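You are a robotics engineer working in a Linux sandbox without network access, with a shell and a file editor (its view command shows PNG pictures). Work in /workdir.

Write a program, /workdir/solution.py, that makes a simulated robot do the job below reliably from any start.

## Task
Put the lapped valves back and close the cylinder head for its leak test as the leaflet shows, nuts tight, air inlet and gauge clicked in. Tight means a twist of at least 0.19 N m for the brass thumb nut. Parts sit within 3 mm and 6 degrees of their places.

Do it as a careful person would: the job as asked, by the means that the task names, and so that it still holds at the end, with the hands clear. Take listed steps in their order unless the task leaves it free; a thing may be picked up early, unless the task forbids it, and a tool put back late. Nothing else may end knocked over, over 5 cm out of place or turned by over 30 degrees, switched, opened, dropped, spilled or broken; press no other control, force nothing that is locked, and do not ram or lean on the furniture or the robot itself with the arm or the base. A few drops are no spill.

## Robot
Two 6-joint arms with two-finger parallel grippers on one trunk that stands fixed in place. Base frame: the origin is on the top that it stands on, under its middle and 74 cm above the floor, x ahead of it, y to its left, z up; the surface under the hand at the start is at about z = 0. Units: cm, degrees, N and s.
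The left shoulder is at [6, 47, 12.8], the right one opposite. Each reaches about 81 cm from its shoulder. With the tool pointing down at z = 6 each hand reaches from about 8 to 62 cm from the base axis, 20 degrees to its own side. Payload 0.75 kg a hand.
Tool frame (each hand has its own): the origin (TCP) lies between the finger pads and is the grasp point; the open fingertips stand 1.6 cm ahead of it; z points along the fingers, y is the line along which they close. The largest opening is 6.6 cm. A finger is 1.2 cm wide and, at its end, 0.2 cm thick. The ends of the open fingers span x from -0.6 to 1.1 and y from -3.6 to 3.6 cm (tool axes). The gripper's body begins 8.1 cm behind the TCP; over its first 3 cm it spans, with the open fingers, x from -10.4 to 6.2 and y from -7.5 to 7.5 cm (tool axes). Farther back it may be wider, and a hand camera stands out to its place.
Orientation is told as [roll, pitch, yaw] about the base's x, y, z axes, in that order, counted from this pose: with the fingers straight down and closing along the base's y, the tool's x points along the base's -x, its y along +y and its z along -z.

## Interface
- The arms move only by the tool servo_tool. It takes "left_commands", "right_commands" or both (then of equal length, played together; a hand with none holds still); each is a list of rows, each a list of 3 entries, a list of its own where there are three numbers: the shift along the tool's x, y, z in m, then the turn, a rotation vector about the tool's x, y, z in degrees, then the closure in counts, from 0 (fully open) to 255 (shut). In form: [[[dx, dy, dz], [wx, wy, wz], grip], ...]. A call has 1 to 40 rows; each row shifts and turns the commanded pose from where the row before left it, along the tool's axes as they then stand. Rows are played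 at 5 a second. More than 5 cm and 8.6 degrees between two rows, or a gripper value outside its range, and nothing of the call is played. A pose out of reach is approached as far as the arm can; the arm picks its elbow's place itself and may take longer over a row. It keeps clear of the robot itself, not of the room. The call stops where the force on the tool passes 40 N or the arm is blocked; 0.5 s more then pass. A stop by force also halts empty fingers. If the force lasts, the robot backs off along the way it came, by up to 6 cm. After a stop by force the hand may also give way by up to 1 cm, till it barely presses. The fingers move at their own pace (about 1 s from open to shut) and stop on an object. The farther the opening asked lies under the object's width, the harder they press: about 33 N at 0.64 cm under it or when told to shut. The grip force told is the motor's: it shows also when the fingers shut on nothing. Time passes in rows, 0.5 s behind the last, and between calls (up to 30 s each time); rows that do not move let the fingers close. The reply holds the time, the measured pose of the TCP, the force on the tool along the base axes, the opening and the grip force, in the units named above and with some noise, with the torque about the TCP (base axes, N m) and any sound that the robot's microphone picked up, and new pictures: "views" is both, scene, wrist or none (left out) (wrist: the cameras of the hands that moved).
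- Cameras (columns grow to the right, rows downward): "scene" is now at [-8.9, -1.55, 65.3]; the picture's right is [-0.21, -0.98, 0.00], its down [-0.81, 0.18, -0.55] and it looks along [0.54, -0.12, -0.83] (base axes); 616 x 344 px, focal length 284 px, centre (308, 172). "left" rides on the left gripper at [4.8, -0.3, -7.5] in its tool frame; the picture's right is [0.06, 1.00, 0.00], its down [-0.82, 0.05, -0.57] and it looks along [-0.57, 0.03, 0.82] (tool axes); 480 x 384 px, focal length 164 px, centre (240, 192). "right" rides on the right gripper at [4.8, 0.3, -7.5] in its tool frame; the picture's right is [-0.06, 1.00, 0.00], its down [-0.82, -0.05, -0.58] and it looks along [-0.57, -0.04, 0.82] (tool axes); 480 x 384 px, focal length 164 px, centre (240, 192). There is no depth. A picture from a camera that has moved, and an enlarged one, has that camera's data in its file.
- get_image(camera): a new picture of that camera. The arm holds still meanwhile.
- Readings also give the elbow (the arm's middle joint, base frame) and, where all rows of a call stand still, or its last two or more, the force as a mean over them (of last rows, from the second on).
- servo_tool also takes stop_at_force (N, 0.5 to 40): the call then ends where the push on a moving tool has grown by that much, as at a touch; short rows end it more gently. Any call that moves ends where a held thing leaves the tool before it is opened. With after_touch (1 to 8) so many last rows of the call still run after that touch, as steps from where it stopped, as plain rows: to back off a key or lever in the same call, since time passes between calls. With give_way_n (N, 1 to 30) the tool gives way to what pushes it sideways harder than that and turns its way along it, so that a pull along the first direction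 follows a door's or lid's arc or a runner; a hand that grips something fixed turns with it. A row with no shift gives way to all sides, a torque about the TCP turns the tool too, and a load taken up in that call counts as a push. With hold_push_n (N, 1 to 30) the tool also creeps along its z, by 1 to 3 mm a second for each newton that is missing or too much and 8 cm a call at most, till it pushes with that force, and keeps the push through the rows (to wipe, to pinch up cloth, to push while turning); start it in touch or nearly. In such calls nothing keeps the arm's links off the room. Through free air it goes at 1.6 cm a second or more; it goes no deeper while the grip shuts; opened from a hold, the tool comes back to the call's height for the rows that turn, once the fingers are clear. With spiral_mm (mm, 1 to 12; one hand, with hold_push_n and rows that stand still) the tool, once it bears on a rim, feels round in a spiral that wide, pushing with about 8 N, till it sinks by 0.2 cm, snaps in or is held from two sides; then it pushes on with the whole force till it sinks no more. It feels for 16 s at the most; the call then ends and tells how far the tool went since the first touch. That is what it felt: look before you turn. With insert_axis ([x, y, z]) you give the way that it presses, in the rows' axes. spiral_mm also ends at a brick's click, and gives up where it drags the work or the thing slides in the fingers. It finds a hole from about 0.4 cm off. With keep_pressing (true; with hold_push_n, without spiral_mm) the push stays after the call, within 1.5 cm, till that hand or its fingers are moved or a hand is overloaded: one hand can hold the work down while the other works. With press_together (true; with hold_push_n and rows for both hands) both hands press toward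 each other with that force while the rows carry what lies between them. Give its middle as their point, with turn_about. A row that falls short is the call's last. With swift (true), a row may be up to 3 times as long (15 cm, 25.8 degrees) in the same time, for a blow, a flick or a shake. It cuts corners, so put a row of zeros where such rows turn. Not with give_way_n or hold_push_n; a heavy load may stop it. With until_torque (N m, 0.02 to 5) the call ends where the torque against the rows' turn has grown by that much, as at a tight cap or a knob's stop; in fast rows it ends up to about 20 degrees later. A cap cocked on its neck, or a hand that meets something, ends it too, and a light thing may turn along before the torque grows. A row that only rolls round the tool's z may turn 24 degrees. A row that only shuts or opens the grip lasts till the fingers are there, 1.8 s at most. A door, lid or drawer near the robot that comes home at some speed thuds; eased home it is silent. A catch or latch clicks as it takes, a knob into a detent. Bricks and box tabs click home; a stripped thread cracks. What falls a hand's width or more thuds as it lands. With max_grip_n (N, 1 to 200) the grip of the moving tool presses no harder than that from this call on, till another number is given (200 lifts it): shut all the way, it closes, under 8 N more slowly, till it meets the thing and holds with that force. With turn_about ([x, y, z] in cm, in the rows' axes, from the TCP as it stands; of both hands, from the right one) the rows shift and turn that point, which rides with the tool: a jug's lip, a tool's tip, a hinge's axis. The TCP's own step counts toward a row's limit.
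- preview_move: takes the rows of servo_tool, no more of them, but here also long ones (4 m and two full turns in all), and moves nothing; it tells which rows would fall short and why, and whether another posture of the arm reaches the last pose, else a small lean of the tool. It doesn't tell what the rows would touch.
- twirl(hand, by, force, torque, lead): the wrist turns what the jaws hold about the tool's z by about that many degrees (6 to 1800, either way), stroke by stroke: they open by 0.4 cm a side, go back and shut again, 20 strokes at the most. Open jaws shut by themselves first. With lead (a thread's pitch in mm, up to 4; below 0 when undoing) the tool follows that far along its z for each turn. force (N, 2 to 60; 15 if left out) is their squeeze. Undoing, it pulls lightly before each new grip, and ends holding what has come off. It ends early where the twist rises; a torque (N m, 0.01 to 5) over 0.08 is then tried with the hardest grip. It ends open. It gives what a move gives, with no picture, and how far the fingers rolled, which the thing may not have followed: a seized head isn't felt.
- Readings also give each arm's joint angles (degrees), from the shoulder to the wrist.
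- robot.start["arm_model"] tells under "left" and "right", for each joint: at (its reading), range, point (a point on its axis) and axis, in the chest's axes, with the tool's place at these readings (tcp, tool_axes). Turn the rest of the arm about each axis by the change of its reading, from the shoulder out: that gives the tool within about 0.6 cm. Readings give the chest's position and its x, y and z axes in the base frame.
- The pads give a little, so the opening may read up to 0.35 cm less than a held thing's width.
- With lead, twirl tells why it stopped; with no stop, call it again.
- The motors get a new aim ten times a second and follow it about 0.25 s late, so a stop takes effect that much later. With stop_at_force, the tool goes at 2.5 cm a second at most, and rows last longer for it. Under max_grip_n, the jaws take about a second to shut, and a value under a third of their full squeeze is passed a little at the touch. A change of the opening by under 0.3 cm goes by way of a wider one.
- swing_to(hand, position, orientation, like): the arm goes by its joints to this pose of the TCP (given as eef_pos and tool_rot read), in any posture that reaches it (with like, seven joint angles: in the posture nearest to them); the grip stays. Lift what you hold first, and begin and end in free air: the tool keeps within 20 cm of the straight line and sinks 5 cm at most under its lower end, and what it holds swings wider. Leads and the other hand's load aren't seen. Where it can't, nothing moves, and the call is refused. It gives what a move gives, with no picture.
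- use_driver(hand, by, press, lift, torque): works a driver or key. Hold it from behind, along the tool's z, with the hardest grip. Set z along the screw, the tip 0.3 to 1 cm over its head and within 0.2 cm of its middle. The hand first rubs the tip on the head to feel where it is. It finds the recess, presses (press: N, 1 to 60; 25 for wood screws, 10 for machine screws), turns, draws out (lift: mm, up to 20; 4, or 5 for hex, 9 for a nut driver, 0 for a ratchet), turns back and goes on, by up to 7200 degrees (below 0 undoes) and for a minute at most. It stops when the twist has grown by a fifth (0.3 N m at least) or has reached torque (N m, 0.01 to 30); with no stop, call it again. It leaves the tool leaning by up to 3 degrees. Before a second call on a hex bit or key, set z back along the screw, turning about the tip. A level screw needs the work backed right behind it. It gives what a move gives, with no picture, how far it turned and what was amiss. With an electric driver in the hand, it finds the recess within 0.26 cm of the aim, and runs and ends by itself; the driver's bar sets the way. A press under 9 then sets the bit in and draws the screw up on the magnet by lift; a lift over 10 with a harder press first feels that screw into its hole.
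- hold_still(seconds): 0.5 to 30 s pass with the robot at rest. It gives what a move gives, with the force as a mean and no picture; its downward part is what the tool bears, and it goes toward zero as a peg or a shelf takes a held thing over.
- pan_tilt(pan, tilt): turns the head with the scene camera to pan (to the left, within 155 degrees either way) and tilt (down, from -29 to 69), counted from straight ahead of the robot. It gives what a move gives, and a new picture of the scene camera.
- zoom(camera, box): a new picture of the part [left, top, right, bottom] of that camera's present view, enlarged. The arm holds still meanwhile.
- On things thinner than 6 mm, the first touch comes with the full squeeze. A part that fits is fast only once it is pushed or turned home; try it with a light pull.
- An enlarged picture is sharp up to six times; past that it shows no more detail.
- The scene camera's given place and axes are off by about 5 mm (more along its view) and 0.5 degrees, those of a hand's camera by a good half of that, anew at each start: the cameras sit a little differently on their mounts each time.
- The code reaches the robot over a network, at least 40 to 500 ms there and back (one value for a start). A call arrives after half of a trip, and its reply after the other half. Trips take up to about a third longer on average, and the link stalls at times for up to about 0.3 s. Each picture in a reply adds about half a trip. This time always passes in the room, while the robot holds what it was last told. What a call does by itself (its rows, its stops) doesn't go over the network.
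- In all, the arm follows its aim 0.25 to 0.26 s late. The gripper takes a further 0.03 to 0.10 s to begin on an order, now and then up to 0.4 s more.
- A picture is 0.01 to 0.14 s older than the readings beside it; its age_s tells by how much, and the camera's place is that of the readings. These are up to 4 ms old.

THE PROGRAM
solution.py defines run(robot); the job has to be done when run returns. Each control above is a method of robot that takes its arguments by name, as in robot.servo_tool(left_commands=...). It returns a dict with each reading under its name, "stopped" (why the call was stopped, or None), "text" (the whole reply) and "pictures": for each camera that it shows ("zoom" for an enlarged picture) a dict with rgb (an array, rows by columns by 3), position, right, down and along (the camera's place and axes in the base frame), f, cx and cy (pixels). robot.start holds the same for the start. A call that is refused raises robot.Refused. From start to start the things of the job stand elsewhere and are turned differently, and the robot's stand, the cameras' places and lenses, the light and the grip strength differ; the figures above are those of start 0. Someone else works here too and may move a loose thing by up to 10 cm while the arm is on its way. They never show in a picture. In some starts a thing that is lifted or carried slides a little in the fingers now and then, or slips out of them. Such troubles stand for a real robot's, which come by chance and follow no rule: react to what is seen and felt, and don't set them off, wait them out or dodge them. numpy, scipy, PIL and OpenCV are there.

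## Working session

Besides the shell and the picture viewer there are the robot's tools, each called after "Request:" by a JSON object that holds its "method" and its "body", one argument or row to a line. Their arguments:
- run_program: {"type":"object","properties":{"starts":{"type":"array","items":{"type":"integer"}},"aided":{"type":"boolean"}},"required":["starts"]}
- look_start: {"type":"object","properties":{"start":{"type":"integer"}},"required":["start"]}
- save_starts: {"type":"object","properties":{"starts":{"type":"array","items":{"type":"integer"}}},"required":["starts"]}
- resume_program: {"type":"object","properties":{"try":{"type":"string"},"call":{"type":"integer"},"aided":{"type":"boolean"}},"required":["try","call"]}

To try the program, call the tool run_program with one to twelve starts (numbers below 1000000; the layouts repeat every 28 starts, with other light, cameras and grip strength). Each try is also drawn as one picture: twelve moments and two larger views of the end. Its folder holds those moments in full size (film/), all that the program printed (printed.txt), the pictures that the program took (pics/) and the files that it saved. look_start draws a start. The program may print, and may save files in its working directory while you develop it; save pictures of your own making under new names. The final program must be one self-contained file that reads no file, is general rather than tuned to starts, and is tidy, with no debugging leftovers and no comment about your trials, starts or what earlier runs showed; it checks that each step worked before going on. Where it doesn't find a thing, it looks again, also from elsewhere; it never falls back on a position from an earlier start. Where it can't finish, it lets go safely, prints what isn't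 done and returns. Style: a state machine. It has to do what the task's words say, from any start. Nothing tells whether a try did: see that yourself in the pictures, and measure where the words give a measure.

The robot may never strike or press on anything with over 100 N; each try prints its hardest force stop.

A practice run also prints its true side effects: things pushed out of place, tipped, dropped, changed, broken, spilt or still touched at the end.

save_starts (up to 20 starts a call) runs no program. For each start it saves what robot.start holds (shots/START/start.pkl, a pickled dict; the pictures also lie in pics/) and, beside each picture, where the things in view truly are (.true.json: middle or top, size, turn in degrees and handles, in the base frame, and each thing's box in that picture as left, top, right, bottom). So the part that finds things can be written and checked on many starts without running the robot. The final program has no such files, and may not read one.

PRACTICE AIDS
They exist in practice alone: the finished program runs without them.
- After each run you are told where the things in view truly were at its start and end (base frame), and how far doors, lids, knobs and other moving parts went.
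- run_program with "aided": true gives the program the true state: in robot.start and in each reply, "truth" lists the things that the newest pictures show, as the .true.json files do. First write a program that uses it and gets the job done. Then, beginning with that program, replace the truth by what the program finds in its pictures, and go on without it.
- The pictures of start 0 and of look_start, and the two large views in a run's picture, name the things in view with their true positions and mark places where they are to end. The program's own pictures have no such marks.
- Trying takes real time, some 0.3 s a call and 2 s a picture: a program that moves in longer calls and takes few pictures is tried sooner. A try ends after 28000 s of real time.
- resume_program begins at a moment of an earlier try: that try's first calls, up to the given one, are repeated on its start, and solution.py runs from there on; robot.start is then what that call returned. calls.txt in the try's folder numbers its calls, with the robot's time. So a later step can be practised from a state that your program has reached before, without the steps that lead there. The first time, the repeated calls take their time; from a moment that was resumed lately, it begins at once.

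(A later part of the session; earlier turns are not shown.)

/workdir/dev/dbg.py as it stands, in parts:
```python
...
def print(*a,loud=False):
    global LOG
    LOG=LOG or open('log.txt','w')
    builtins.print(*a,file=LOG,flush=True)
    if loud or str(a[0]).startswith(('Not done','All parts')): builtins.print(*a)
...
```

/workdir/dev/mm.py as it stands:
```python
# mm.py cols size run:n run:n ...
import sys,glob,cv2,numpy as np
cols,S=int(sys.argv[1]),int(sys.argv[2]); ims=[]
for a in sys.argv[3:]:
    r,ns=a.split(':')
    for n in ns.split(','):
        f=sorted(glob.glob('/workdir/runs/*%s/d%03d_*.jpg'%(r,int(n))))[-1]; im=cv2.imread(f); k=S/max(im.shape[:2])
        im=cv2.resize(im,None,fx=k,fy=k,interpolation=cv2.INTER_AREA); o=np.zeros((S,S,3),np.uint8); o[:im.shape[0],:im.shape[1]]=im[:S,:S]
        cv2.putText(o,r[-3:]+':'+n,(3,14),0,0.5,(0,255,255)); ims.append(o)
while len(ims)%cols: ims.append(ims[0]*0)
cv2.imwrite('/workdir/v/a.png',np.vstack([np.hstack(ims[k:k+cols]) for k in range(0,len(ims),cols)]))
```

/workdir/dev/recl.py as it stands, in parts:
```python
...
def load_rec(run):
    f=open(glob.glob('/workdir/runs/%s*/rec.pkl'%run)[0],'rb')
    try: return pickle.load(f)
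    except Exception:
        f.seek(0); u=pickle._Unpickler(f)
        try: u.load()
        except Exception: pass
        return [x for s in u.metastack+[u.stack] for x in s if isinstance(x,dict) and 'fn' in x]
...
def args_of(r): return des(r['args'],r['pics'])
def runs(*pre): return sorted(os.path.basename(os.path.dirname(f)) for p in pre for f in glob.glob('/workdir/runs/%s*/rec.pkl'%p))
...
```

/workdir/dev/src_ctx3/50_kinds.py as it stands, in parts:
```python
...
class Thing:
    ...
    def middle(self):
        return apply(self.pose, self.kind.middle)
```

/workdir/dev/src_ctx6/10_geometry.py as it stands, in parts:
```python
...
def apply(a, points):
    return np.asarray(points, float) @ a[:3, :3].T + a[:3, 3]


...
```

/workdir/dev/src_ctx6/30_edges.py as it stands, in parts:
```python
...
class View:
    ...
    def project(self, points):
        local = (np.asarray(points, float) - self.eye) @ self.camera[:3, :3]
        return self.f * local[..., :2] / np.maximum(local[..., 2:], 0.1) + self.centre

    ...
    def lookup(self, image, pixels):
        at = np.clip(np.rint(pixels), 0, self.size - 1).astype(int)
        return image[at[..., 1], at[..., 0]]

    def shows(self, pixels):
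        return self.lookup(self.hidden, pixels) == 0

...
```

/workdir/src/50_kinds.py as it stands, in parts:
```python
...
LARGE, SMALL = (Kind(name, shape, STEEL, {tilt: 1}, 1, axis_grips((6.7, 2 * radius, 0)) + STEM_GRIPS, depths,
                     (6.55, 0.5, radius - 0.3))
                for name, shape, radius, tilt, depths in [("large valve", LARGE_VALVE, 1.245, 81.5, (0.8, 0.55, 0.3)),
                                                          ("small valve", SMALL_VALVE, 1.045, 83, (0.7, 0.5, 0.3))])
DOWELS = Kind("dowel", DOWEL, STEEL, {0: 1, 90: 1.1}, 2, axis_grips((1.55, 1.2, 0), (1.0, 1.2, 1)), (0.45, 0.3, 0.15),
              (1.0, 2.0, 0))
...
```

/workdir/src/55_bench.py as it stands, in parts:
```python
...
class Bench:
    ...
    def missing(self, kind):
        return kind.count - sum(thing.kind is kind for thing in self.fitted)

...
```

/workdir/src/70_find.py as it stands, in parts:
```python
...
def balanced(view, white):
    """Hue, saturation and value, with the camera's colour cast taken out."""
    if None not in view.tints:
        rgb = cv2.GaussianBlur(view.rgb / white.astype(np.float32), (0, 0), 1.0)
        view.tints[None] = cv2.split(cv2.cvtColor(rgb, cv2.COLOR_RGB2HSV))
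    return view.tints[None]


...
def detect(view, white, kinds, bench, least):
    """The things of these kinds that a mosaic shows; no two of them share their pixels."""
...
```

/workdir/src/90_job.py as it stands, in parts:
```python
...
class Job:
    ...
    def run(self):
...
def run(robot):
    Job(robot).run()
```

Request:
{"method": "run_program", "body": {
  "starts": [198,199,202,208,210,211,214,218],
  "aided": true
}}

```text
start 198: the program ran to its end; ended at 809 s after 476 calls; force stops 0; side effects: none; picture: runs/034_start198/film.png
truly, at the start (base frame, cm): large lapped valve middle [13.9, -0.3, 0.7], turned 4.0 degrees; small lapped valve middle [47.8, 1.6, 0.6], turned -50.0 degrees; red rubber seal middle [36.5, 3.6, 1.4], turned -88.0 degrees; blue test plate middle [41.1, -12.4, 1.4], turned -80.0 degrees; brass thumb nut middle [42.1, -21.5, 1.6], turned 3.0 degrees; brass thumb nut middle [42.4, -43.2, 1.6], turned -31.0 degrees; brass thumb nut middle [49.4, -26.1, 1.6], turned 38.0 degrees; brass thumb nut middle [37.7, -38.0, 1.6], turned -77.0 degrees; yellow air inlet middle [21.5, -39.9, 3.0], turned 114.0 degrees; pressure gauge middle [20.8, -31.0, 2.5], turned -13.0 degrees; black lamp surround middle [46.5, 41.0, 0.7], turned -90.0 degrees; white roller middle [32.3, -53.6, 1.6], turned -180.0 degrees; worn brown roller middle [41.3, -53.6, 1.6], turned -180.0 degrees; long reflector middle [36.5, 34.4, 1.0], turned -90.0 degrees; white roller middle [32.3, -58.0, 1.6], turned -180.0 degrees; worn brown roller middle [41.3, -58.0, 1.6], turned -180.0 degrees
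truly, at the end (base frame, cm): small lapped valve middle [27.0, -19.9, 6.0], turned -114.0 degrees; red rubber seal middle [28.6, -19.0, 10.3], turned -91.0 degrees; blue test plate middle [28.6, -18.9, 11.9], turned -90.0 degrees; brass thumb nut middle [25.6, -16.7, 13.3], turned -4.0 degrees; brass thumb nut middle [31.6, -16.9, 13.3], turned -4.0 degrees; brass thumb nut middle [31.6, -22.8, 13.3], turned -133.0 degrees; brass thumb nut middle [25.6, -23.1, 13.3], turned -68.0 degrees; yellow air inlet middle [28.6, -21.8, 14.4], turned 115.0 degrees; pressure gauge middle [28.6, -18.4, 14.7], turned 61.0 degrees; new blue roller middle [23.3, -62.4, 1.6], turned -180.0 degrees; new blue roller middle [23.3, -58.0, 1.6], turned -180.0 degrees; new blue roller middle [23.3, -53.6, 1.6], turned -180.0 degrees; white roller middle [32.3, -62.4, 1.6], turned -180.0 degrees; white roller middle [32.3, -58.0, 1.6], turned -180.0 degrees; white roller middle [32.3, -53.6, 1.6], turned -180.0 degrees; roller board middle [32.3, -58.0, 0.5], turned -90.0 degrees
All parts are fitted.

start 199: the program ran to its end; ended at 837 s after 473 calls; force stops 0; side effects: none; picture: runs/034_start199/film.png
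truly, at the start (base frame, cm): large lapped valve middle [16.7, -4.5, 0.7], turned 155.0 degrees; small lapped valve middle [45.5, -24.0, 0.6], turned 30.0 degrees; hollow dowel middle [40.3, -23.7, 1.0], turned -126.0 degrees; red rubber seal middle [38.1, -10.3, 1.4], turned -107.0 degrees; blue test plate middle [43.4, -58.8, 1.4], turned 19.0 degrees; brass thumb nut middle [38.9, -28.6, 1.6], turned -43.0 degrees; brass thumb nut middle [24.7, -49.1, 2.4], turned -76.0 degrees; brass thumb nut middle [47.0, -32.9, 1.6], turned -2.0 degrees; yellow air inlet middle [51.2, -47.4, 2.2], turned -152.0 degrees; pressure gauge middle [43.4, -40.1, 2.5], turned 22.0 degrees; nut board middle [25.8, -54.7, 0.9], turned -85.0 degrees; valve block middle [24.9, -13.5, 1.6], turned -90.0 degrees; leak test leaflet middle [64.6, -36.5, 13.3], turned -89.0 degrees; seal rest middle [37.5, -11.2, 0.6], turned -107.0 degrees; piston box middle [27.5, 76.0, 2.5], turned -86.0 degrees; black lamp surround middle [46.5, 26.0, 0.7], turned -90.0 degrees
truly, at the end (base frame, cm): red rubber seal middle [28.6, -34.0, 10.3], turned -90.0 degrees; blue test plate middle [28.5, -34.0, 11.9], turned -90.0 degrees; brass thumb nut middle [31.6, -37.8, 13.3], turned -94.0 degrees; brass thumb nut middle [25.6, -31.7, 13.3], turned 59.0 degrees; brass thumb nut middle [25.6, -38.1, 13.3], turned -61.0 degrees; brass thumb nut middle [31.6, -31.9, 13.3], turned -35.0 degrees; yellow air inlet middle [28.4, -36.9, 14.4], turned 73.0 degrees; pressure gauge middle [28.4, -33.5, 14.7], turned -22.0 degrees; new blue roller middle [23.3, -68.6, 1.6], turned -180.0 degrees; new blue roller middle [23.3, -73.0, 1.6], turned -180.0 degrees; white roller middle [32.3, -68.6, 1.6], turned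 -180.0 degrees; nut board middle [25.8, -54.7, 0.9], turned -85.0 degrees; white roller middle [32.3, -73.0, 1.6], turned -180.0 degrees; new blue roller middle [23.3, -77.4, 1.6], turned -180.0 degrees; roller board middle [32.3, -73.0, 0.5], turned -90.0 degrees; white roller middle [32.3, -77.4, 1.6], turned -180.0 degrees
All parts are fitted.

start 202: the program ran to its end; ended at 959 s after 476 calls; force stops 0; side effects: none; picture: runs/034_start202/film.png
truly, at the start (base frame, cm): large lapped valve middle [44.4, -7.3, 0.7], turned -141.0 degrees; small lapped valve middle [12.5, -2.4, 0.6], turned 167.0 degrees; hollow dowel middle [24.0, 6.2, 1.8], turned 114.0 degrees; red rubber seal middle [37.8, 5.1, 1.4], turned -90.0 degrees; blue test plate middle [43.8, -30.2, 1.4], turned 62.0 degrees; brass thumb nut middle [40.0, -43.0, 1.6], turned 116.0 degrees; brass thumb nut middle [44.5, -13.5, 1.6], turned -143.0 degrees; brass thumb nut middle [9.9, -33.3, 1.6], turned 51.0 degrees; brass thumb nut middle [50.0, -6.5, 1.6], turned 170.0 degrees; yellow air inlet middle [52.7, -41.3, 2.2], turned -45.0 degrees; pressure gauge middle [18.2, -16.1, 2.5], turned -108.0 degrees; black lamp surround middle [46.5, 46.0, 0.7], turned -90.0 degrees; long reflector middle [36.5, 39.4, 1.0], turned -90.0 degrees; nut board middle [27.3, -34.6, 0.9], turned -90.0 degrees; tail lamp leaflet middle [63.6, 46.0, 13.3], turned -90.0 degrees; push rivet middle [36.2, 27.0, 1.7], turned -90.0 degrees
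truly, at the end (base frame, cm): red rubber seal middle [28.6, -14.0, 10.3], turned -90.0 degrees; blue test plate middle [28.6, -14.1, 11.9], turned -90.0 degrees; brass thumb nut middle [25.6, -18.1, 13.3], turned 144.0 degrees; brass thumb nut middle [31.6, -11.9, 13.3], turned -158.0 degrees; brass thumb nut middle [25.6, -11.7, 13.3], turned -15.0 degrees; brass thumb nut middle [31.6, -17.8, 13.3], turned 106.0 degrees; yellow air inlet middle [28.6, -17.0, 14.4], turned -179.0 degrees; pressure gauge middle [28.6, -13.6, 14.7], turned -47.0 degrees; new blue roller middle [23.3, -57.4, 1.6], turned -180.0 degrees; new blue roller middle [23.3, -53.0, 1.6], turned -180.0 degrees; white roller middle [32.3, -57.4, 1.6], turned -180.0 degrees; spacer ring middle [26.5, -68.0, 0.6], turned -90.0 degrees; white roller middle [32.3, -53.0, 1.6], turned -180.0 degrees; new blue roller middle [23.3, -48.6, 1.6], turned -180.0 degrees; pulley nut middle [33.0, -68.0, 0.7], turned -90.0 degrees; roller board middle [32.3, -53.0, 0.5], turned -90.0 degrees
All parts are fitted.

start 208: the program ran to its end; ended at 1131 s after 584 calls; force stops 0; side effects: none; picture: runs/034_start208/film.png
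truly, at the start (base frame, cm): large lapped valve middle [48.0, -3.3, 0.7], turned 61.0 degrees; small lapped valve middle [42.2, -11.9, 0.6], turned -170.0 degrees; hollow dowel middle [37.7, -12.9, 1.0], turned -120.0 degrees; hollow dowel middle [33.3, -19.5, 1.0], turned -73.0 degrees; red rubber seal middle [40.1, 14.5, 1.4], turned -84.0 degrees; blue test plate middle [43.6, -22.2, 1.4], turned -88.0 degrees; brass thumb nut middle [44.9, -33.2, 1.6], turned -138.0 degrees; brass thumb nut middle [14.5, -23.6, 1.6], turned -123.0 degrees; brass thumb nut middle [9.4, -27.7, 1.6], turned -84.0 degrees; brass thumb nut middle [47.4, 4.4, 1.6], turned 123.0 degrees; pressure gauge middle [37.7, 1.1, 2.5], turned -31.0 degrees; valve block middle [24.9, 11.5, 1.6], turned -90.0 degrees; seal rest middle [40.0, 13.5, 0.6], turned -84.0 degrees; nut board middle [27.3, -29.6, 0.9], turned -90.0 degrees; orange indicator bulb middle [30.5, 27.0, 2.9], turned -90.0 degrees; clear stop bulb middle [25.0, 27.0, 3.1], turned -90.0 degrees
truly, at the end (base frame, cm): large lapped valve middle [29.7, -9.9, 6.0], turned -157.0 degrees; hollow dowel middle [31.6, -6.9, 10.5], turned 22.0 degrees; red rubber seal middle [28.5, -9.0, 10.3], turned -90.0 degrees; blue test plate middle [28.6, -9.0, 11.9], turned -90.0 degrees; brass thumb nut middle [31.6, -6.9, 13.3], turned -140.0 degrees; brass thumb nut middle [25.6, -6.7, 13.3], turned 167.0 degrees; brass thumb nut middle [25.6, -13.1, 13.3], turned -134.0 degrees; brass thumb nut middle [31.6, -12.8, 13.3], turned 97.0 degrees; yellow air inlet middle [28.6, -11.9, 14.4], turned 69.0 degrees; pressure gauge middle [28.6, -8.5, 14.7], turned 15.0 degrees; spacer ring middle [26.5, -63.0, 0.6], turned -90.0 degrees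; new blue roller middle [23.3, -52.4, 1.6], turned 180.0 degrees; pulley nut middle [33.0, -63.0, 0.7], turned -90.0 degrees; white roller middle [32.3, -52.4, 1.6], turned 180.0 degrees; new blue roller middle [23.3, -48.0, 1.6], turned 180.0 degrees; white roller middle [32.3, -48.0, 1.6], turned 180.0 degrees
All parts are fitted.

start 210: the program ran to its end; ended at 1112 s after 615 calls; force stops 0; side effects: none; picture: runs/034_start210/film.png
truly, at the start (base frame, cm): large lapped valve middle [31.7, 15.7, 0.7], turned 61.0 degrees; small lapped valve middle [13.4, -15.5, 0.6], turned 43.0 degrees; hollow dowel middle [14.7, -2.0, 1.0], turned 121.0 degrees; hollow dowel middle [10.6, 8.4, 1.0], turned -11.0 degrees; red rubber seal middle [36.7, 5.6, 1.4], turned -75.0 degrees; blue test plate middle [43.8, -9.5, 1.4], turned -122.0 degrees; brass thumb nut middle [43.7, -39.3, 1.6], turned 45.0 degrees; brass thumb nut middle [4.7, -28.9, 1.6], turned 24.0 degrees; brass thumb nut middle [40.1, -22.5, 1.6], turned -11.0 degrees; brass thumb nut middle [46.1, -20.0, 1.6], turned -99.0 degrees; yellow air inlet middle [17.9, -10.3, 0.7], turned -92.0 degrees; pressure gauge middle [43.0, -31.9, 2.5], turned 97.0 degrees; valve block middle [24.8, 6.5, 1.6], turned -90.0 degrees; seal rest middle [36.7, 4.6, 0.6], turned -75.0 degrees; nut board middle [27.3, -34.6, 0.9], turned -90.0 degrees; orange indicator bulb middle [30.5, 22.0, 2.9], turned -90.0 degrees
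truly, at the end (base frame, cm): large lapped valve middle [29.7, -14.9, 6.0], turned -52.0 degrees; red rubber seal middle [28.6, -14.0, 10.3], turned -90.0 degrees; blue test plate middle [28.6, -14.0, 11.9], turned -90.0 degrees; brass thumb nut middle [31.6, -17.8, 13.3], turned 22.0 degrees; brass thumb nut middle [25.6, -11.7, 13.3], turned 98.0 degrees; brass thumb nut middle [25.6, -18.1, 13.3], turned -97.0 degrees; brass thumb nut middle [31.6, -11.9, 13.3], turned -109.0 degrees; yellow air inlet middle [28.6, -16.9, 14.4], turned 49.0 degrees; pressure gauge middle [28.6, -13.5, 14.7], turned -66.0 degrees; new blue roller middle [23.3, -57.4, 1.6], turned -180.0 degrees; new blue roller middle [23.3, -53.0, 1.6], turned -180.0 degrees; white roller middle [32.3, -57.4, 1.6], turned -180.0 degrees; spacer ring middle [26.5, -68.0, 0.6], turned -90.0 degrees; white roller middle [32.3, -53.0, 1.6], turned -180.0 degrees; new blue roller middle [23.3, -48.6, 1.6], turned -180.0 degrees; pulley nut middle [33.0, -68.0, 0.7], turned -90.0 degrees
All parts are fitted.

start 211: the program ran to its end; ended at 1018 s after 494 calls; force stops 0; side effects: none; picture: runs/034_start211/film.png
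truly, at the start (base frame, cm): large lapped valve middle [15.1, -4.1, 0.7], turned -66.0 degrees; hollow dowel middle [13.1, -14.6, 1.0], turned -55.0 degrees; hollow dowel middle [22.0, 12.2, 1.0], turned -135.0 degrees; red rubber seal middle [38.6, 5.0, 1.4], turned -106.0 degrees; blue test plate middle [46.0, -26.7, 1.4], turned 100.0 degrees; brass thumb nut middle [39.6, -43.9, 1.6], turned -132.0 degrees; brass thumb nut middle [41.7, -17.1, 1.6], turned 97.0 degrees; brass thumb nut middle [34.7, -49.6, 1.6], turned -44.0 degrees; brass thumb nut middle [49.0, -41.5, 1.6], turned -18.0 degrees; pressure gauge middle [41.0, -34.8, 2.1], turned -42.0 degrees; nut board middle [27.3, -39.6, 0.9], turned -90.0 degrees; black lamp surround middle [46.5, 41.0, 0.7], turned -90.0 degrees; long reflector middle [36.5, 34.4, 1.0], turned -90.0 degrees; tail lamp leaflet middle [63.6, 41.0, 13.3], turned -90.0 degrees; new blue roller middle [23.3, -53.6, 1.6], turned -180.0 degrees; white roller middle [32.3, -53.6, 1.6], turned -180.0 degrees
truly, at the end (base frame, cm): red rubber seal middle [28.6, -19.0, 10.3], turned -90.0 degrees; blue test plate middle [28.6, -18.9, 11.9], turned -90.0 degrees; brass thumb nut middle [25.6, -23.1, 13.3], turned -117.0 degrees; brass thumb nut middle [31.6, -22.8, 13.3], turned 69.0 degrees; brass thumb nut middle [31.6, -16.9, 13.3], turned -95.0 degrees; brass thumb nut middle [25.6, -16.7, 13.3], turned -172.0 degrees; yellow air inlet middle [28.6, -21.8, 14.4], turned 152.0 degrees; pressure gauge middle [28.6, -18.4, 14.7], turned -145.0 degrees; new blue roller middle [23.3, -62.4, 1.6], turned -180.0 degrees; new blue roller middle [23.3, -58.0, 1.6], turned -180.0 degrees; new blue roller middle [23.3, -53.6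, 1.6], turned -180.0 degrees; white roller middle [32.3, -62.4, 1.6], turned -180.0 degrees; white roller middle [32.3, -58.0, 1.6], turned -180.0 degrees; white roller middle [32.3, -53.6, 1.6], turned -180.0 degrees; roller board middle [32.3, -58.0, 0.5], turned -90.0 degrees; spacer ring middle [26.5, -73.0, 0.6], turned -90.0 degrees
All parts are fitted.

start 214: the program ran to its end; ended at 855 s after 470 calls; force stops 0; side effects: none; picture: runs/034_start214/film.png
truly, at the start (base frame, cm): large lapped valve middle [15.7, 15.0, 0.7], turned 19.0 degrees; small lapped valve middle [40.3, -4.5, 0.6], turned -129.0 degrees; hollow dowel middle [47.1, 7.4, 1.0], turned -139.0 degrees; hollow dowel middle [46.0, -3.8, 1.0], turned -109.0 degrees; red rubber seal middle [38.8, 11.2, 1.4], turned -79.0 degrees; blue test plate middle [41.5, -22.1, 1.4], turned -107.0 degrees; brass thumb nut middle [9.5, -23.6, 1.6], turned -14.0 degrees; brass thumb nut middle [37.0, -11.9, 1.6], turned 111.0 degrees; brass thumb nut middle [15.2, -3.9, 1.6], turned -46.0 degrees; brass thumb nut middle [17.0, -8.7, 1.6], turned 83.0 degrees; yellow air inlet middle [11.4, -8.3, 2.2], turned -81.0 degrees; pressure gauge middle [39.6, -37.9, 2.5], turned 76.0 degrees; valve block middle [24.9, 6.5, 1.6], turned -90.0 degrees; nut board middle [27.3, -34.6, 0.9], turned -90.0 degrees; seal rest middle [38.8, 10.1, 0.6], turned -79.0 degrees; clear stop bulb middle [25.0, 22.0, 3.1], turned -90.0 degrees
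truly, at the end (base frame, cm): large lapped valve middle [29.6, -14.9, 6.0], turned -143.0 degrees; small lapped valve middle [27.0, -14.9, 6.0], turned -162.0 degrees; hollow dowel middle [31.6, -11.9, 10.5], turned -16.0 degrees; hollow dowel middle [25.6, -18.1, 10.5], turned 124.0 degrees; red rubber seal middle [28.6, -14.0, 10.3], turned -90.0 degrees; blue test plate middle [28.5, -14.1, 11.9], turned -90.0 degrees; brass thumb nut middle [25.6, -18.1, 13.3], turned -62.0 degrees; brass thumb nut middle [31.6, -17.8, 13.3], turned 59.0 degrees; brass thumb nut middle [31.6, -11.9, 13.3], turned -125.0 degrees; brass thumb nut middle [25.6, -11.7, 13.3], turned 121.0 degrees; yellow air inlet middle [28.5, -17.0, 14.4], turned -111.0 degrees; pressure gauge middle [28.5, -13.6, 14.7], turned 31.0 degrees; new blue roller middle [23.3, -57.4, 1.6], turned 180.0 degrees; new blue roller middle [23.3, -53.0, 1.6], turned 180.0 degrees; white roller middle [32.3, -57.4, 1.6], turned 180.0 degrees; spacer ring middle [26.5, -68.0, 0.6], turned -90.0 degrees
All parts are fitted.

start 218: the program ran to its end; ended at 832 s after 457 calls; force stops 0; side effects: none; picture: runs/034_start218/film.png
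truly, at the start (base frame, cm): large lapped valve middle [14.6, -14.6, 0.7], turned -170.0 degrees; small lapped valve middle [28.4, -23.3, 1.4], turned 45.0 degrees; hollow dowel middle [20.7, 15.7, 1.8], turned -1.0 degrees; red rubber seal middle [39.5, 7.6, 1.4], turned -71.0 degrees; blue test plate middle [42.6, -31.3, 1.4], turned 72.0 degrees; brass thumb nut middle [47.0, -12.0, 1.6], turned -115.0 degrees; brass thumb nut middle [4.2, -33.0, 1.6], turned 74.0 degrees; brass thumb nut middle [38.7, -42.8, 1.6], turned -149.0 degrees; brass thumb nut middle [13.6, -24.7, 1.6], turned -56.0 degrees; yellow air inlet middle [37.7, -19.1, 2.2], turned -23.0 degrees; pressure gauge middle [48.0, -19.4, 2.5], turned -179.0 degrees; worn brown roller middle [41.3, -48.6, 1.6], turned -180.0 degrees; black lamp surround middle [46.5, 46.0, 0.7], turned -90.0 degrees; long reflector middle [36.5, 39.4, 1.0], turned -90.0 degrees; white roller middle [32.3, -48.6, 1.6], turned -180.0 degrees; worn brown roller middle [41.3, -53.0, 1.6], turned -180.0 degrees
truly, at the end (base frame, cm): red rubber seal middle [28.5, -14.0, 10.3], turned -90.0 degrees; blue test plate middle [28.7, -14.0, 11.9], turned -90.0 degrees; brass thumb nut middle [31.6, -11.9, 13.3], turned -131.0 degrees; brass thumb nut middle [31.6, -17.8, 13.3], turned -47.0 degrees; brass thumb nut middle [25.6, -11.7, 13.3], turned -128.0 degrees; brass thumb nut middle [25.6, -18.1, 13.3], turned -105.0 degrees; yellow air inlet middle [28.6, -16.9, 14.4], turned 6.0 degrees; pressure gauge middle [28.6, -13.5, 14.7], turned 90.0 degrees; new blue roller middle [23.3, -57.4, 1.6], turned -180.0 degrees; new blue roller middle [23.3, -53.0, 1.6], turned -180.0 degrees; white roller middle [32.3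, -57.4, 1.6], turned -180.0 degrees; spacer ring middle [26.5, -68.0, 0.6], turned -90.0 degrees; new blue roller middle [23.3, -48.6, 1.6], turned -180.0 degrees; white roller middle [32.3, -53.0, 1.6], turned -180.0 degrees; pulley nut middle [33.0, -68.0, 0.7], turned -90.0 degrees; roller board middle [32.3, -53.0, 0.5], turned -90.0 degrees
All parts are fitted.
```

```bash
cd /workdir && cat dev/lg.sh; for d in runs/034_*; do echo "== $d: $(grep -c '^SEARCH' $d/log.txt) searches, $(grep -c '^INSERT' $d/log.txt) inserts, $(grep -c '^VERIFY' $d/log.txt) verifies, $(grep -c '^SET_DOWN' $d/log.txt) setdowns, $(grep -c '^TIGHTEN' $d/log.txt) tighten, $(tail -2 $d/log.txt | head -1)"; grep -E "NOT FOUND|look2 False|GAP WRONG|HEARD|REFUSED|^[a-z_]+: " $d/log.txt | cut -c1-170; done
```

```text
#!/bin/bash
# lg.sh run [from-pattern] [lines]
cut -c1-${W:-165} /workdir/runs/$1*/log.txt | grep -v "^CHOOSE\|^GRASP\|^CARRY\|^INSERT\|^RELEASE\|^VERIFY\|^SEARCH\|still\|roll 3[0-9][0-9]" | sed -n "/${2:-SURVEY}/,\$p" | head -${3:-40}
== runs/034_start198: 1 searches, 12 inserts, 12 verifies, 0 setdowns, 5 tighten, FINISH t=802 c=474 real=786
== runs/034_start199: 2 searches, 12 inserts, 12 verifies, 1 setdowns, 5 tighten, FINISH t=831 c=471 real=807
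== runs/034_start202: 1 searches, 13 inserts, 12 verifies, 1 setdowns, 4 tighten, FINISH t=952 c=474 real=848
== runs/034_start208: 1 searches, 14 inserts, 12 verifies, 1 setdowns, 6 tighten, FINISH t=1123 c=582 real=1020
== runs/034_start210: 8 searches, 12 inserts, 12 verifies, 2 setdowns, 6 tighten, FINISH t=1105 c=613 real=1014
carry: stopped in row 8 (right hand): the held thing left the tool; the commanded pose is now the measured one
carry: stopped in row 8 (right hand): the held thing left the tool; the commanded pose is now the measured one
carry: stopped in row 8 (right hand): the held thing left the tool; the commanded pose is now the measured one
carry: stopped in row 1 (right hand): the held thing left the tool; the commanded pose is now the measured one
   HEARD : thud
   look: NOT FOUND gauge [42.82 -32.38 2.50]  true[-1.82 -3.92 -1.00] d95
== runs/034_start211: 3 searches, 12 inserts, 12 verifies, 0 setdowns, 4 tighten, FINISH t=1010 c=492 real=873
carry: stopped in row 9 (right hand): the held thing left the tool; the commanded pose is now the measured one
   GAP WRONG
   look2 False [0.00 0.00 0.00] 0.19  true[-43.90 17.61 0.04] d16
carry: stopped in row 1 (right hand): the held thing left the tool; the commanded pose is now the measured one
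== runs/034_start214: 3 searches, 12 inserts, 12 verifies, 1 setdowns, 4 tighten, FINISH t=849 c=468 real=747
   look: NOT FOUND thumb nut [35.07 -12.28 1.64]  true[5.13 -4.02 0.16] d58
== runs/034_start218: 4 searches, 12 inserts, 12 verifies, 1 setdowns, 4 tighten, FINISH t=826 c=455 real=839
   look2 False [0.00 0.00 0.00] 0.18  true[-25.03 -1.35 0.80] d9
   GAP WRONG
   look2 False [0.00 0.00 0.00] 0.19  true[-23.80 3.40 5.37] d14
```

```bash
cd /workdir && dev/lg.sh 034_start218 SURVEY 48 | cut -c1-230
```

```text
SURVEY t=0 c=0 real=0
   seen seal [38.96 6.38 1.35] t0 0.83 | plate [42.13 -32.63 1.40] t0 0.74 | gauge [47.56 -20.68 2.50] t0 0.73 | thumb nut [13.05 -25.86 1.60] t0 0.74 | thumb nut [4
CALIBRATE t=4 c=16 real=48
   cal right 3 8 rms 1.03 [1.41 0.45 0.50 -6.04 -0.12 -0.40 0.13 -0.09 -0.26 -0.17 0.04 -0.08 0.07 0.09 -0.07 -0.04 -0.63 -0.24 -0.04] [191.5 184.  179. ]
   seen gauge [47.42 -20.56 2.50] t0 0.84 | air inlet [37.16 -20.27 2.15] t0 0.69 | thumb nut [46.44 -13.21 1.60] t0 0.71 | small valve [53.33 -21.84 0.75] t81 0.51 
   plan large valve [14.05 -15.67 0.75] -> large valve right lean 60 z6.7 depth 0.80 cost 2.6
APPROACH t=63 c=37 real=91
   look large valve d [0.12 0.17 0.13] z 0.88 tilt 81 merit 0.50 d2
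   look2 True [-0.01 -0.00 -0.02] 0.74  true[0.44 0.90 -0.16] d3
   at [0.04 0.11 0.04] [0.00 1.50 4.20]
   held [0.04 -0.01 -0.09] [0.13 0.22 0.19] 0.78 gap 2.33  true[0.49 0.99 -0.17] d4
   held [0.00 -0.00 -0.01] [0.02 -0.06 0.03] 0.83 gap 2.33  true[0.44 1.21 0.11] d5
   site [-0.10 -0.07 -0.06 0.13 0.26 -0.08] 0.82 n154 d6
   trim [0.05 0.09 4.64] tilt 0.1 F [-1.00 0.90 3.20] 
   sunk [-0.11 0.03 3.56] tilt 1.8 F [2.50 1.00 4.90] 
   down 2.7 [-0.09 0.07 2.71] tilt 0.2 F [0.70 0.30 5.50] 
   fitted [-0.01 -0.00 -0.05 -0.10 -0.03 0.00] 0.81  true[0.50 1.16 0.12] d7
Fitted: large valve
   plan small valve [53.33 -21.84 0.75] -> bench right lean 90 z6.5 depth 0.00 cost 11.2
APPROACH t=94 c=56 real=151
   look small valve d [0.10 -0.10 -0.15] z 0.60 tilt 83 merit 0.41 d8
   look2 False [0.00 0.00 0.00] 0.18  true[-25.03 -1.35 0.80] d9
   line off [0.39 0.12 -0.41 0.11 0.48 0.16] lag [-0.00 -1.04 -0.00 0.07 -0.03 0.00] [0.13 0.68 0.43 0.17 0.27 0.21]
   seen plate [42.02 -32.35 1.40] t1 0.72 | gauge [47.42 -20.56 2.50] t0 0.60 | thumb nut [46.43 -13.22 1.60] t0 0.69 | small valve [53.36 -18.21 0.66] t82 0.38 | sm
   plan small valve [53.36 -18.21 0.66] -> bench right lean -90 z6.5 depth 0.00 cost 10.1
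APPROACH t=131 c=66 real=213
   look small valve d [0.08 0.18 -0.04] z 0.61 tilt 83 merit 0.42 d11
   look2 True [0.42 -0.14 0.03] 0.31  true[-24.26 3.28 5.35] d12
   at [0.04 0.09 -0.00] [-11.70 -8.40 1.30]
   line off [0.16 -0.15 -0.50 0.42 0.28 -0.00] lag [-0.00 -1.05 0.09 0.07 -0.02 0.00] [0.14 0.79 0.50 0.21 0.25 0.21]
   GAP WRONG
   plan small valve [53.86 -18.18 0.65] -> bench right lean -90 z6.5 depth 0.00 cost 10.9
APPROACH t=168 c=75 real=250
   look small valve d [-0.46 -0.13 -0.02] z 0.63 tilt 83 merit 0.38 d13
   look2 False [0.00 0.00 0.00] 0.19  true[-23.80 3.40 5.37] d14
   seen thumb nut [46.47 -13.23 1.60] t0 0.71 | air inlet [37.12 -20.31 2.15] t0 0.63 | small valve [53.41 -10.43 0.66] t82 0.35 leaf 53.8 d15
   seen air inlet [37.07 -20.40 2.15] t0 0.63 | small valve [27.85 -24.37 0.66] t83 0.39 leaf 53.8 d16
   plan small valve [27.85 -24.37 0.66] -> small valve right lean 60 z6.7 depth 0.30 cost 4.6
APPROACH t=205 c=84 real=285
   look small valve d [-0.10 -0.06 0.67] z 1.32 tilt 96 merit 0.58 d17
   plan small valve [27.75 -24.42 1.32] -> bench right lean -82 z6.7 depth 0.30 cost 9.7
APPROACH t=217 c=86 real=316
   look small valve d [-0.05 0.05 0.03] z 1.36 tilt 96 merit 0.60 d18
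   look2 True [0.01 0.02 -0.04] 0.67  true[0.69 1.06 0.08] d19
   at [0.01 -0.05 0.17] [-3.50 -2.60 12.90]
   held [0.11 -0.00 0.05] [-0.07 -4.37 0.48] 0.66 gap 1.95  true[0.53 1.13 0.35] d20
   held [0.07 -0.01 0.02] [-0.04 4.72 0.27] 0.62 gap 1.95  true[0.53 0.88 -0.13] d21
SET_DOWN t=268 c=98 real=344
```

```bash
cd /workdir && W=200 dev/lg.sh 034_start211 SURVEY 48
```

```text
SURVEY t=0 c=0 real=0
   seen seal [38.42 5.57 1.35] t0 0.84 | plate [45.73 -25.95 1.40] t0 0.80 | large valve [14.98 -3.73 0.75] t79 0.56 | air inlet [41.03 -6.42 2.15] t0 0.62 | thumb nut [39.47 -43.09 1.60] t0 0.60 | th
CALIBRATE t=4 c=15 real=61
   cal right 3 8 rms 0.80 [-0.90 -0.33 -0.46 4.17 1.00 -1.70 0.03 -0.04 0.13 -0.11 -0.16 -0.15 -0.73 0.03 -0.29 -0.10 0.37 -0.08 -0.15] [166.5 158.5 150.5]
   seen plate [45.95 -26.15 1.40] t0 0.76 | thumb nut [41.58 -16.51 1.60] t0 0.98 | small valve [35.87 -11.44 0.66] t85 0.45 | small valve [54.23 -23.01 0.66] t82 0.40 | large valve [54.20 -25.51 0.75
   plan large valve [14.98 -3.73 0.75] -> large valve right lean 75 z6.7 depth 0.80 cost 1.6
APPROACH t=83 c=38 real=107
   look large valve d [-0.05 0.02 -0.23] z 0.52 tilt 82 merit 0.64 d2
   plan large valve [14.93 -3.72 0.52] -> large valve right lean 75 z6.7 depth 0.30 cost 2.2
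APPROACH t=96 c=40 real=121
   look large valve d [-0.04 -0.04 0.21] z 0.73 tilt 82 merit 0.68 d3
   look2 True [0.01 0.03 -0.04] 0.62  true[0.20 -0.38 0.01] d4
   at [-0.10 0.09 0.07] [0.10 1.70 5.00]
   held [-0.10 0.01 0.18] [-0.11 -1.07 -0.40] 0.65 gap 2.34  true[0.10 -0.47 0.20] d5
   text: ["right joints allow a turn about the tool's z of: [110.0, -240.0]", 'stopped in row 9 (right hand): the held thing left the tool; the commanded pose is now the measured one'] [11.89 -5.22 19
carry: stopped in row 9 (right hand): the held thing left the tool; the commanded pose is now the measured one
RECOVER t=114 c=49 real=133
   line off [0.03 0.03 -0.42 0.08 0.18 -0.06] lag [-0.01 -0.73 -0.45 0.00 -0.12 -0.00] [0.02 0.49 0.45 0.43 0.26 0.31]
   plan small valve [35.87 -11.44 0.66] -> small valve right lean 68 z6.7 depth 0.30 cost 2.9
APPROACH t=117 c=52 real=137
   look small valve d [-0.07 0.02 0.80] z 1.46 tilt 96 merit 0.61 d6
   plan small valve [35.79 -11.42 1.46] -> small valve right lean 75 z6.7 depth 0.30 cost 5.0
APPROACH t=126 c=54 real=145
   look small valve d [-0.00 -0.02 0.00] z 1.46 tilt 96 merit 0.60 d7
   line off [-0.06 0.06 -0.67 0.25 0.68 -0.32] lag [-0.01 -0.89 -0.45 0.00 -0.11 -0.00] [0.02 0.63 0.45 0.43 0.26 0.31]
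   look2 True [0.01 0.03 -0.03] 0.56  true[0.10 -0.59 -0.03] d8
   at [-0.09 -0.22 -0.04] [7.70 6.40 1.00]
   held [0.06 0.02 -0.04] [4.24 -0.51 2.11] 0.75 gap 1.93  true[0.07 -0.55 -0.05] d9
   held [0.01 -0.00 -0.01] [-0.01 0.07 -0.05] 0.71 gap 1.93  true[0.07 -0.49 -0.04] d10
   site [0.13 0.02 0.07 -0.02 -0.16 -0.04] 0.80 n102 d11
   line off [-0.34 0.29 0.28 -0.23 -0.64 -0.79] lag [0.01 -0.06 -0.27 0.13 -0.07 -0.01] [-0.00 0.64 0.45 0.35 0.20 0.31]
   trim [0.15 0.09 5.09] tilt 0.2 F [-5.10 -2.50 -0.30] 
   sunk [0.09 -0.03 3.59] tilt 2.5 F [-6.60 -3.20 2.00] 
   down 2.1 [-0.10 -0.16 1.89] tilt 0.6 F [1.90 1.90 9.10] 
   line off [-0.04 0.53 -0.02 -0.81 -0.21 0.23] lag [0.01 -0.04 -0.26 0.13 -0.07 -0.01] [0.02 0.64 0.41 0.35 0.20 0.31]
   fitted [-0.01 0.00 -0.03 0.13 0.01 -0.00] 0.80  true[-0.13 -0.49 -0.02] d12
Fitted: small valve
   plan large valve [54.23 -23.01 0.66] -> bench right lean -90 z6.5 depth 0.00 cost 9.4
APPROACH t=164 c=75 real=197
   look large valve d [-0.02 1.86 0.09] z 0.75 tilt 82 merit 0.43 d13
   line off [0.48 -0.60 -0.31 0.06 0.96 -0.46] lag [0.02 0.03 -0.47 0.13 -0.05 -0.01] [0.05 0.64 0.42 0.35 0.20 0.32]
   look2 True [0.01 -0.31 0.01] 0.29  true[-43.91 17.65 0.04] d14
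   at [0.11 0.14 -0.06] [-10.40 -6.70 2.30]
   line off [0.15 0.22 -0.27 -0.26 0.38 -0.32] lag [0.01 -0.24 -0.33 0.11 -0.07 -0.01] [0.05 0.74 0.45 0.26 0.22 0.32]
   GAP WRONG
   plan large valve [54.21 -21.45 0.76] -> bench right lean -90 z6.5 depth 0.00 cost 9.7
APPROACH t=202 c=85 real=231
   look large valve d [-0.01 0.04 0.00] z 0.76 tilt 82 merit 0.39 d15
```

```bash
cd /workdir && python3 dev/mm.py 4 380 034_start218:1,8,10,11,12,15 034_start211:1,13
```

```text
(no output)
```

View /workdir/v/a.png

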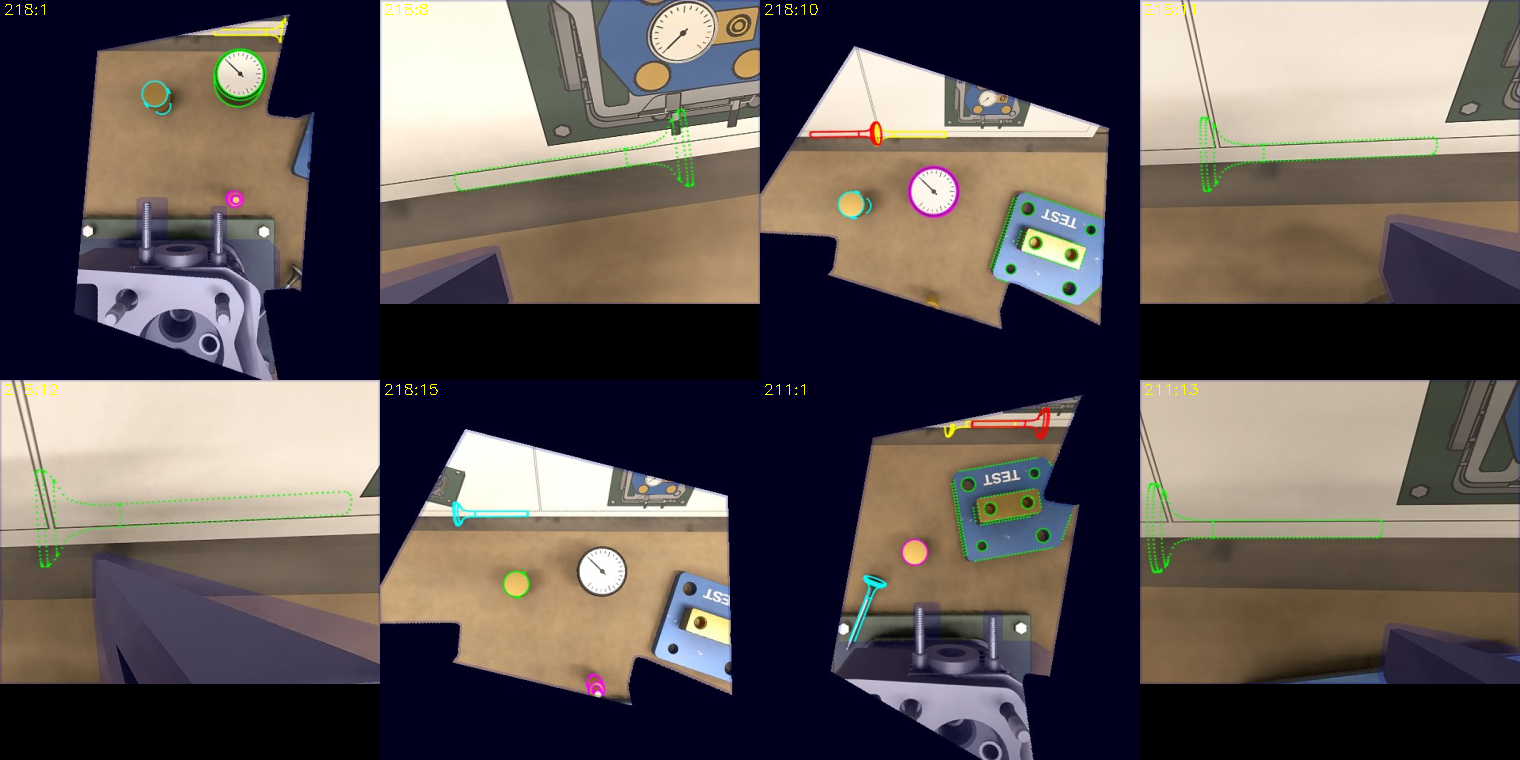

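```bash
cd /workdir/dev && cat > t1.py <<'E'
# value stats of steel things in take_in views
from recl import *
from multiprocessing import Pool
def work(run):
    cv2.setNumThreads(1); out=[]
    R=load_rec(run); T=[r for r in R if r['fn']=='take_in'][:7]
    for r in T:
        bench,view,white,near=args_of(r)
        for t in detect(view,white,[k for k in (LARGE,SMALL,DOWELS) if bench.missing(k)],bench,0.3):
            px=view.project(apply(t.pose,t.kind.inside)); px=px[view.shows(px)]
            h,s,v=[view.lookup(c,px) for c in balanced(view,white)]
            out.append('%s %s %-11s %s t%3.0f m%.2f v%s s%.2f'%(run[4:],'near' if near else 'far ',t.kind.name,t.middle.round(0),t.tilt,t.merit,np.percentile(v,[10,30,50,90]).round(2),np.median(s)))
    return out
if __name__=='__main__':
    for o in Pool(2).imap(work,runs('034')): print('\n'.join(o))
E
python3 t1.py > /tmp/t1.txt; grep -E "\[ ?5[2-9]\." /tmp/t1.txt | cut -c1-110 | head -30; echo; grep -vE "\[ ?5[2-9]\." /tmp/t1.txt | sort -t'v' -k3 | awk '{print}' | cut -c1-110 | head -70
```

```text
start198 near large valve [ 55. -22.   1.] t 82 m0.31 v[0.42 1.12 1.14 1.16] s0.13
start202 far  large valve [ 54. -10.   1.] t 85 m0.37 v[0.58 1.27 1.31 1.34] s0.13
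start208 near large valve [ 53. -13.   1.] t 82 m0.33 v[0.61 1.25 1.28 1.32] s0.13
start211 near small valve [ 54. -23.   1.] t 82 m0.40 v[0.69 1.15 1.17 1.19] s0.12
start211 near large valve [ 54. -26.   1.] t 85 m0.38 v[0.41 1.15 1.18 1.2 ] s0.12
start218 far  large valve [ 53. -25.   1.] t 80 m0.30 v[0.56 1.33 1.38 1.45] s0.07
start218 near large valve [ 53. -22.   1.] t 81 m0.51 v[0.4  1.09 1.11 1.15] s0.12
start218 near small valve [ 53. -18.   1.] t 82 m0.38 v[0.93 1.22 1.24 1.27] s0.10
start218 near small valve [ 53. -12.   1.] t 83 m0.31 v[0.69 1.16 1.18 1.22] s0.11
start218 near small valve [ 53. -10.   1.] t 82 m0.35 v[1.02 1.3  1.32 1.33] s0.09

start198 far  dowel       [ 12. -23.   1.] t  0 m0.64 v[0.29 0.45 0.58 0.99] s0.04
start198 far  dowel       [ 15. -23.   1.] t  0 m0.62 v[0.27 0.52 0.62 0.92] s0.10
start198 near dowel       [ 39. -14.   1.] t  0 m0.32 v[1.08 1.12 1.26 1.35] s0.13
start199 far  dowel       [ 15. -17.   1.] t  0 m0.63 v[0.41 0.54 0.62 1.08] s0.03
start199 far  dowel       [ 40. -23.   1.] t  0 m0.63 v[0.49 0.69 0.74 0.87] s0.26
start202 far  dowel       [ 21. -16.   1.] t 86 m0.43 v[0.89 1.44 1.65 1.69] s0.08
start202 far  dowel       [19. -1.  1.] t  0 m0.64 v[0.24 0.44 0.49 0.86] s0.09
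start202 far  dowel       [24.  6.  2.] t  0 m0.51 v[0.47 0.73 0.77 0.92] s0.27
start208 far  dowel       [ 33. -20.   1.] t  0 m0.63 v[0.39 0.47 0.49 0.63] s0.22
start208 far  dowel       [40.  1.  1.] t 95 m0.32 v[1.18 1.6  1.63 1.63] s0.10
start208 near dowel       [ 33. -20.   1.] t  0 m0.52 v[0.38 0.44 0.52 1.35] s0.05
start208 near dowel       [ 37. -14.   1.] t  0 m0.71 v[0.18 0.26 0.4  1.28] s0.05
start210 far  dowel       [ 49. -35.   1.] t 96 m0.46 v[1.11 1.67 1.68 1.69] s0.03
start210 far  dowel       [11.  7.  1.] t  0 m0.69 v[0.44 0.53 0.66 1.18] s0.04
start210 far  dowel       [15. -3.  1.] t  0 m0.61 v[0.19 0.33 0.54 0.98] s0.09
start211 far  dowel       [ 13. -14.   1.] t  0 m0.63 v[0.35 0.44 0.55 1.03] s0.13
start211 far  dowel       [22. 13.  1.] t  0 m0.57 v[0.44 0.51 0.57 1.04] s0.12
start211 near dowel       [ 13. -14.   1.] t  0 m0.68 v[0.17 0.21 0.32 0.8 ] s0.17
start214 far  dowel       [44. -4.  1.] t  0 m0.64 v[0.44 0.64 0.66 0.84] s0.26
start214 far  dowel       [45.  7.  1.] t  0 m0.58 v[0.54 0.62 0.67 1.04] s0.26
start214 near dowel       [ 37. -22.   1.] t  0 m0.37 v[1.27 1.3  1.4  1.62] s0.25
start214 near dowel       [ 38. -19.   1.] t  0 m0.37 v[0.27 0.38 0.39 0.98] s0.34
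start218 far  dowel       [ 9. -4.  1.] t  0 m0.62 v[0.27 0.35 0.52 1.03] s0.06
start218 far  dowel       [20. 15.  2.] t  0 m0.63 v[0.52 0.7  0.81 1.05] s0.19
start218 near dowel       [ 38. -33.   1.] t 90 m0.31 v[0.32 0.47 0.5  1.  ] s0.40
start218 near dowel       [ 41. -34.   1.] t 92 m0.64 v[0.42 1.04 1.3  1.38] s0.25
start218 near dowel       [ 45. -32.   1.] t 87 m0.36 v[0.99 1.04 1.14 1.31] s0.23
start218 near dowel       [ 46. -32.   1.] t 88 m0.30 v[1.06 1.12 1.19 1.37] s0.26
start218 near dowel       [ 48. -20.   1.] t 90 m0.51 v[0.34 1.29 1.42 1.42] s0.06
start218 near dowel       [ 48. -23.   1.] t  0 m0.30 v[0.88 1.02 1.08 1.17] s0.09
start214 far  large valve [  9. -37.   1.] t 80 m0.32 v[0.15 0.48 0.57 0.7 ] s0.29
start208 far  large valve [ 10. -37.   1.] t 78 m0.33 v[0.15 0.46 0.59 0.63] s0.26
start218 far  large valve [ 14. -16.   1.] t 81 m0.55 v[0.5  0.54 0.65 1.02] s0.12
start210 far  small valve [ 14. -17.   1.] t 83 m0.50 v[0.28 0.47 0.66 1.27] s0.13
start218 far  small valve [ 18. -44.   1.] t 83 m0.33 v[0.45 0.46 0.58 0.79] s0.29
start202 far  small valve [ 19. -42.   1.] t 82 m0.31 v[0.44 0.45 0.57 0.78] s0.29
start218 near small valve [ 28. -24.   1.] t 83 m0.39 v[0.21 0.3  0.37 0.78] s0.09
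start214 near small valve [ 30. -23.   2.] t 81 m0.30 v[0.58 0.59 0.65 0.75] s0.11
start202 near small valve [ 31. -22.   2.] t 78 m0.35 v[0.6  0.65 0.73 1.12] s0.12
start211 near small valve [ 36. -11.   1.] t 85 m0.45 v[0.37 0.59 0.7  0.97] s0.07
start208 near small valve [ 42. -13.   1.] t 83 m0.46 v[0.37 0.49 0.63 1.03] s0.18
start211 far  large valve [ 43. -34.   1.] t 88 m0.35 v[0.35 0.56 0.61 1.  ] s0.10
start199 far  small valve [ 45. -23.   1.] t 82 m0.56 v[0.32 0.5  0.66 1.26] s0.19
start214 far  large valve [ 48. -18.   1.] t 81 m0.39 v[0.79 1.37 1.4  1.43] s0.10
start211 near large valve [10. -3.  1.] t 81 m0.53 v[0.32 0.46 0.55 1.05] s0.14
start202 far  small valve [12. -2.  1.] t 82 m0.55 v[0.28 0.37 0.57 1.11] s0.10
start214 far  small valve [14. 14.  1.] t 78 m0.48 v[0.39 0.55 0.66 1.25] s0.10
start198 far  small valve [15. -0.  1.] t 80 m0.53 v[0.48 0.68 0.83 1.41] s0.09
start211 far  large valve [15. -4.  1.] t 79 m0.56 v[0.42 0.44 0.6  0.96] s0.09
start199 far  small valve [16. -4.  1.] t 79 m0.57 v[0.3  0.38 0.73 1.37] s0.11
start199 far  large valve [22.  1.  1.] t 90 m0.30 v[0.66 0.8  0.9  0.94] s0.15
start210 far  large valve [31. 14.  1.] t 80 m0.48 v[0.26 0.37 0.5  1.53] s0.21
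start214 far  small valve [38. -5.  1.] t 83 m0.60 v[0.4  0.53 0.53 0.95] s0.17
start202 far  large valve [44. -7.  1.] t 81 m0.59 v[0.42 0.49 0.5  0.92] s0.23
start208 far  large valve [47. -4.  1.] t 81 m0.49 v[0.29 0.43 0.66 0.98] s0.21
start208 near small valve [47. -4.  1.] t 85 m0.49 v[0.29 0.36 0.58 1.2 ] s0.21
start198 far  small valve [49.  2.  1.] t 83 m0.63 v[0.4  0.55 0.56 0.86] s0.17
```

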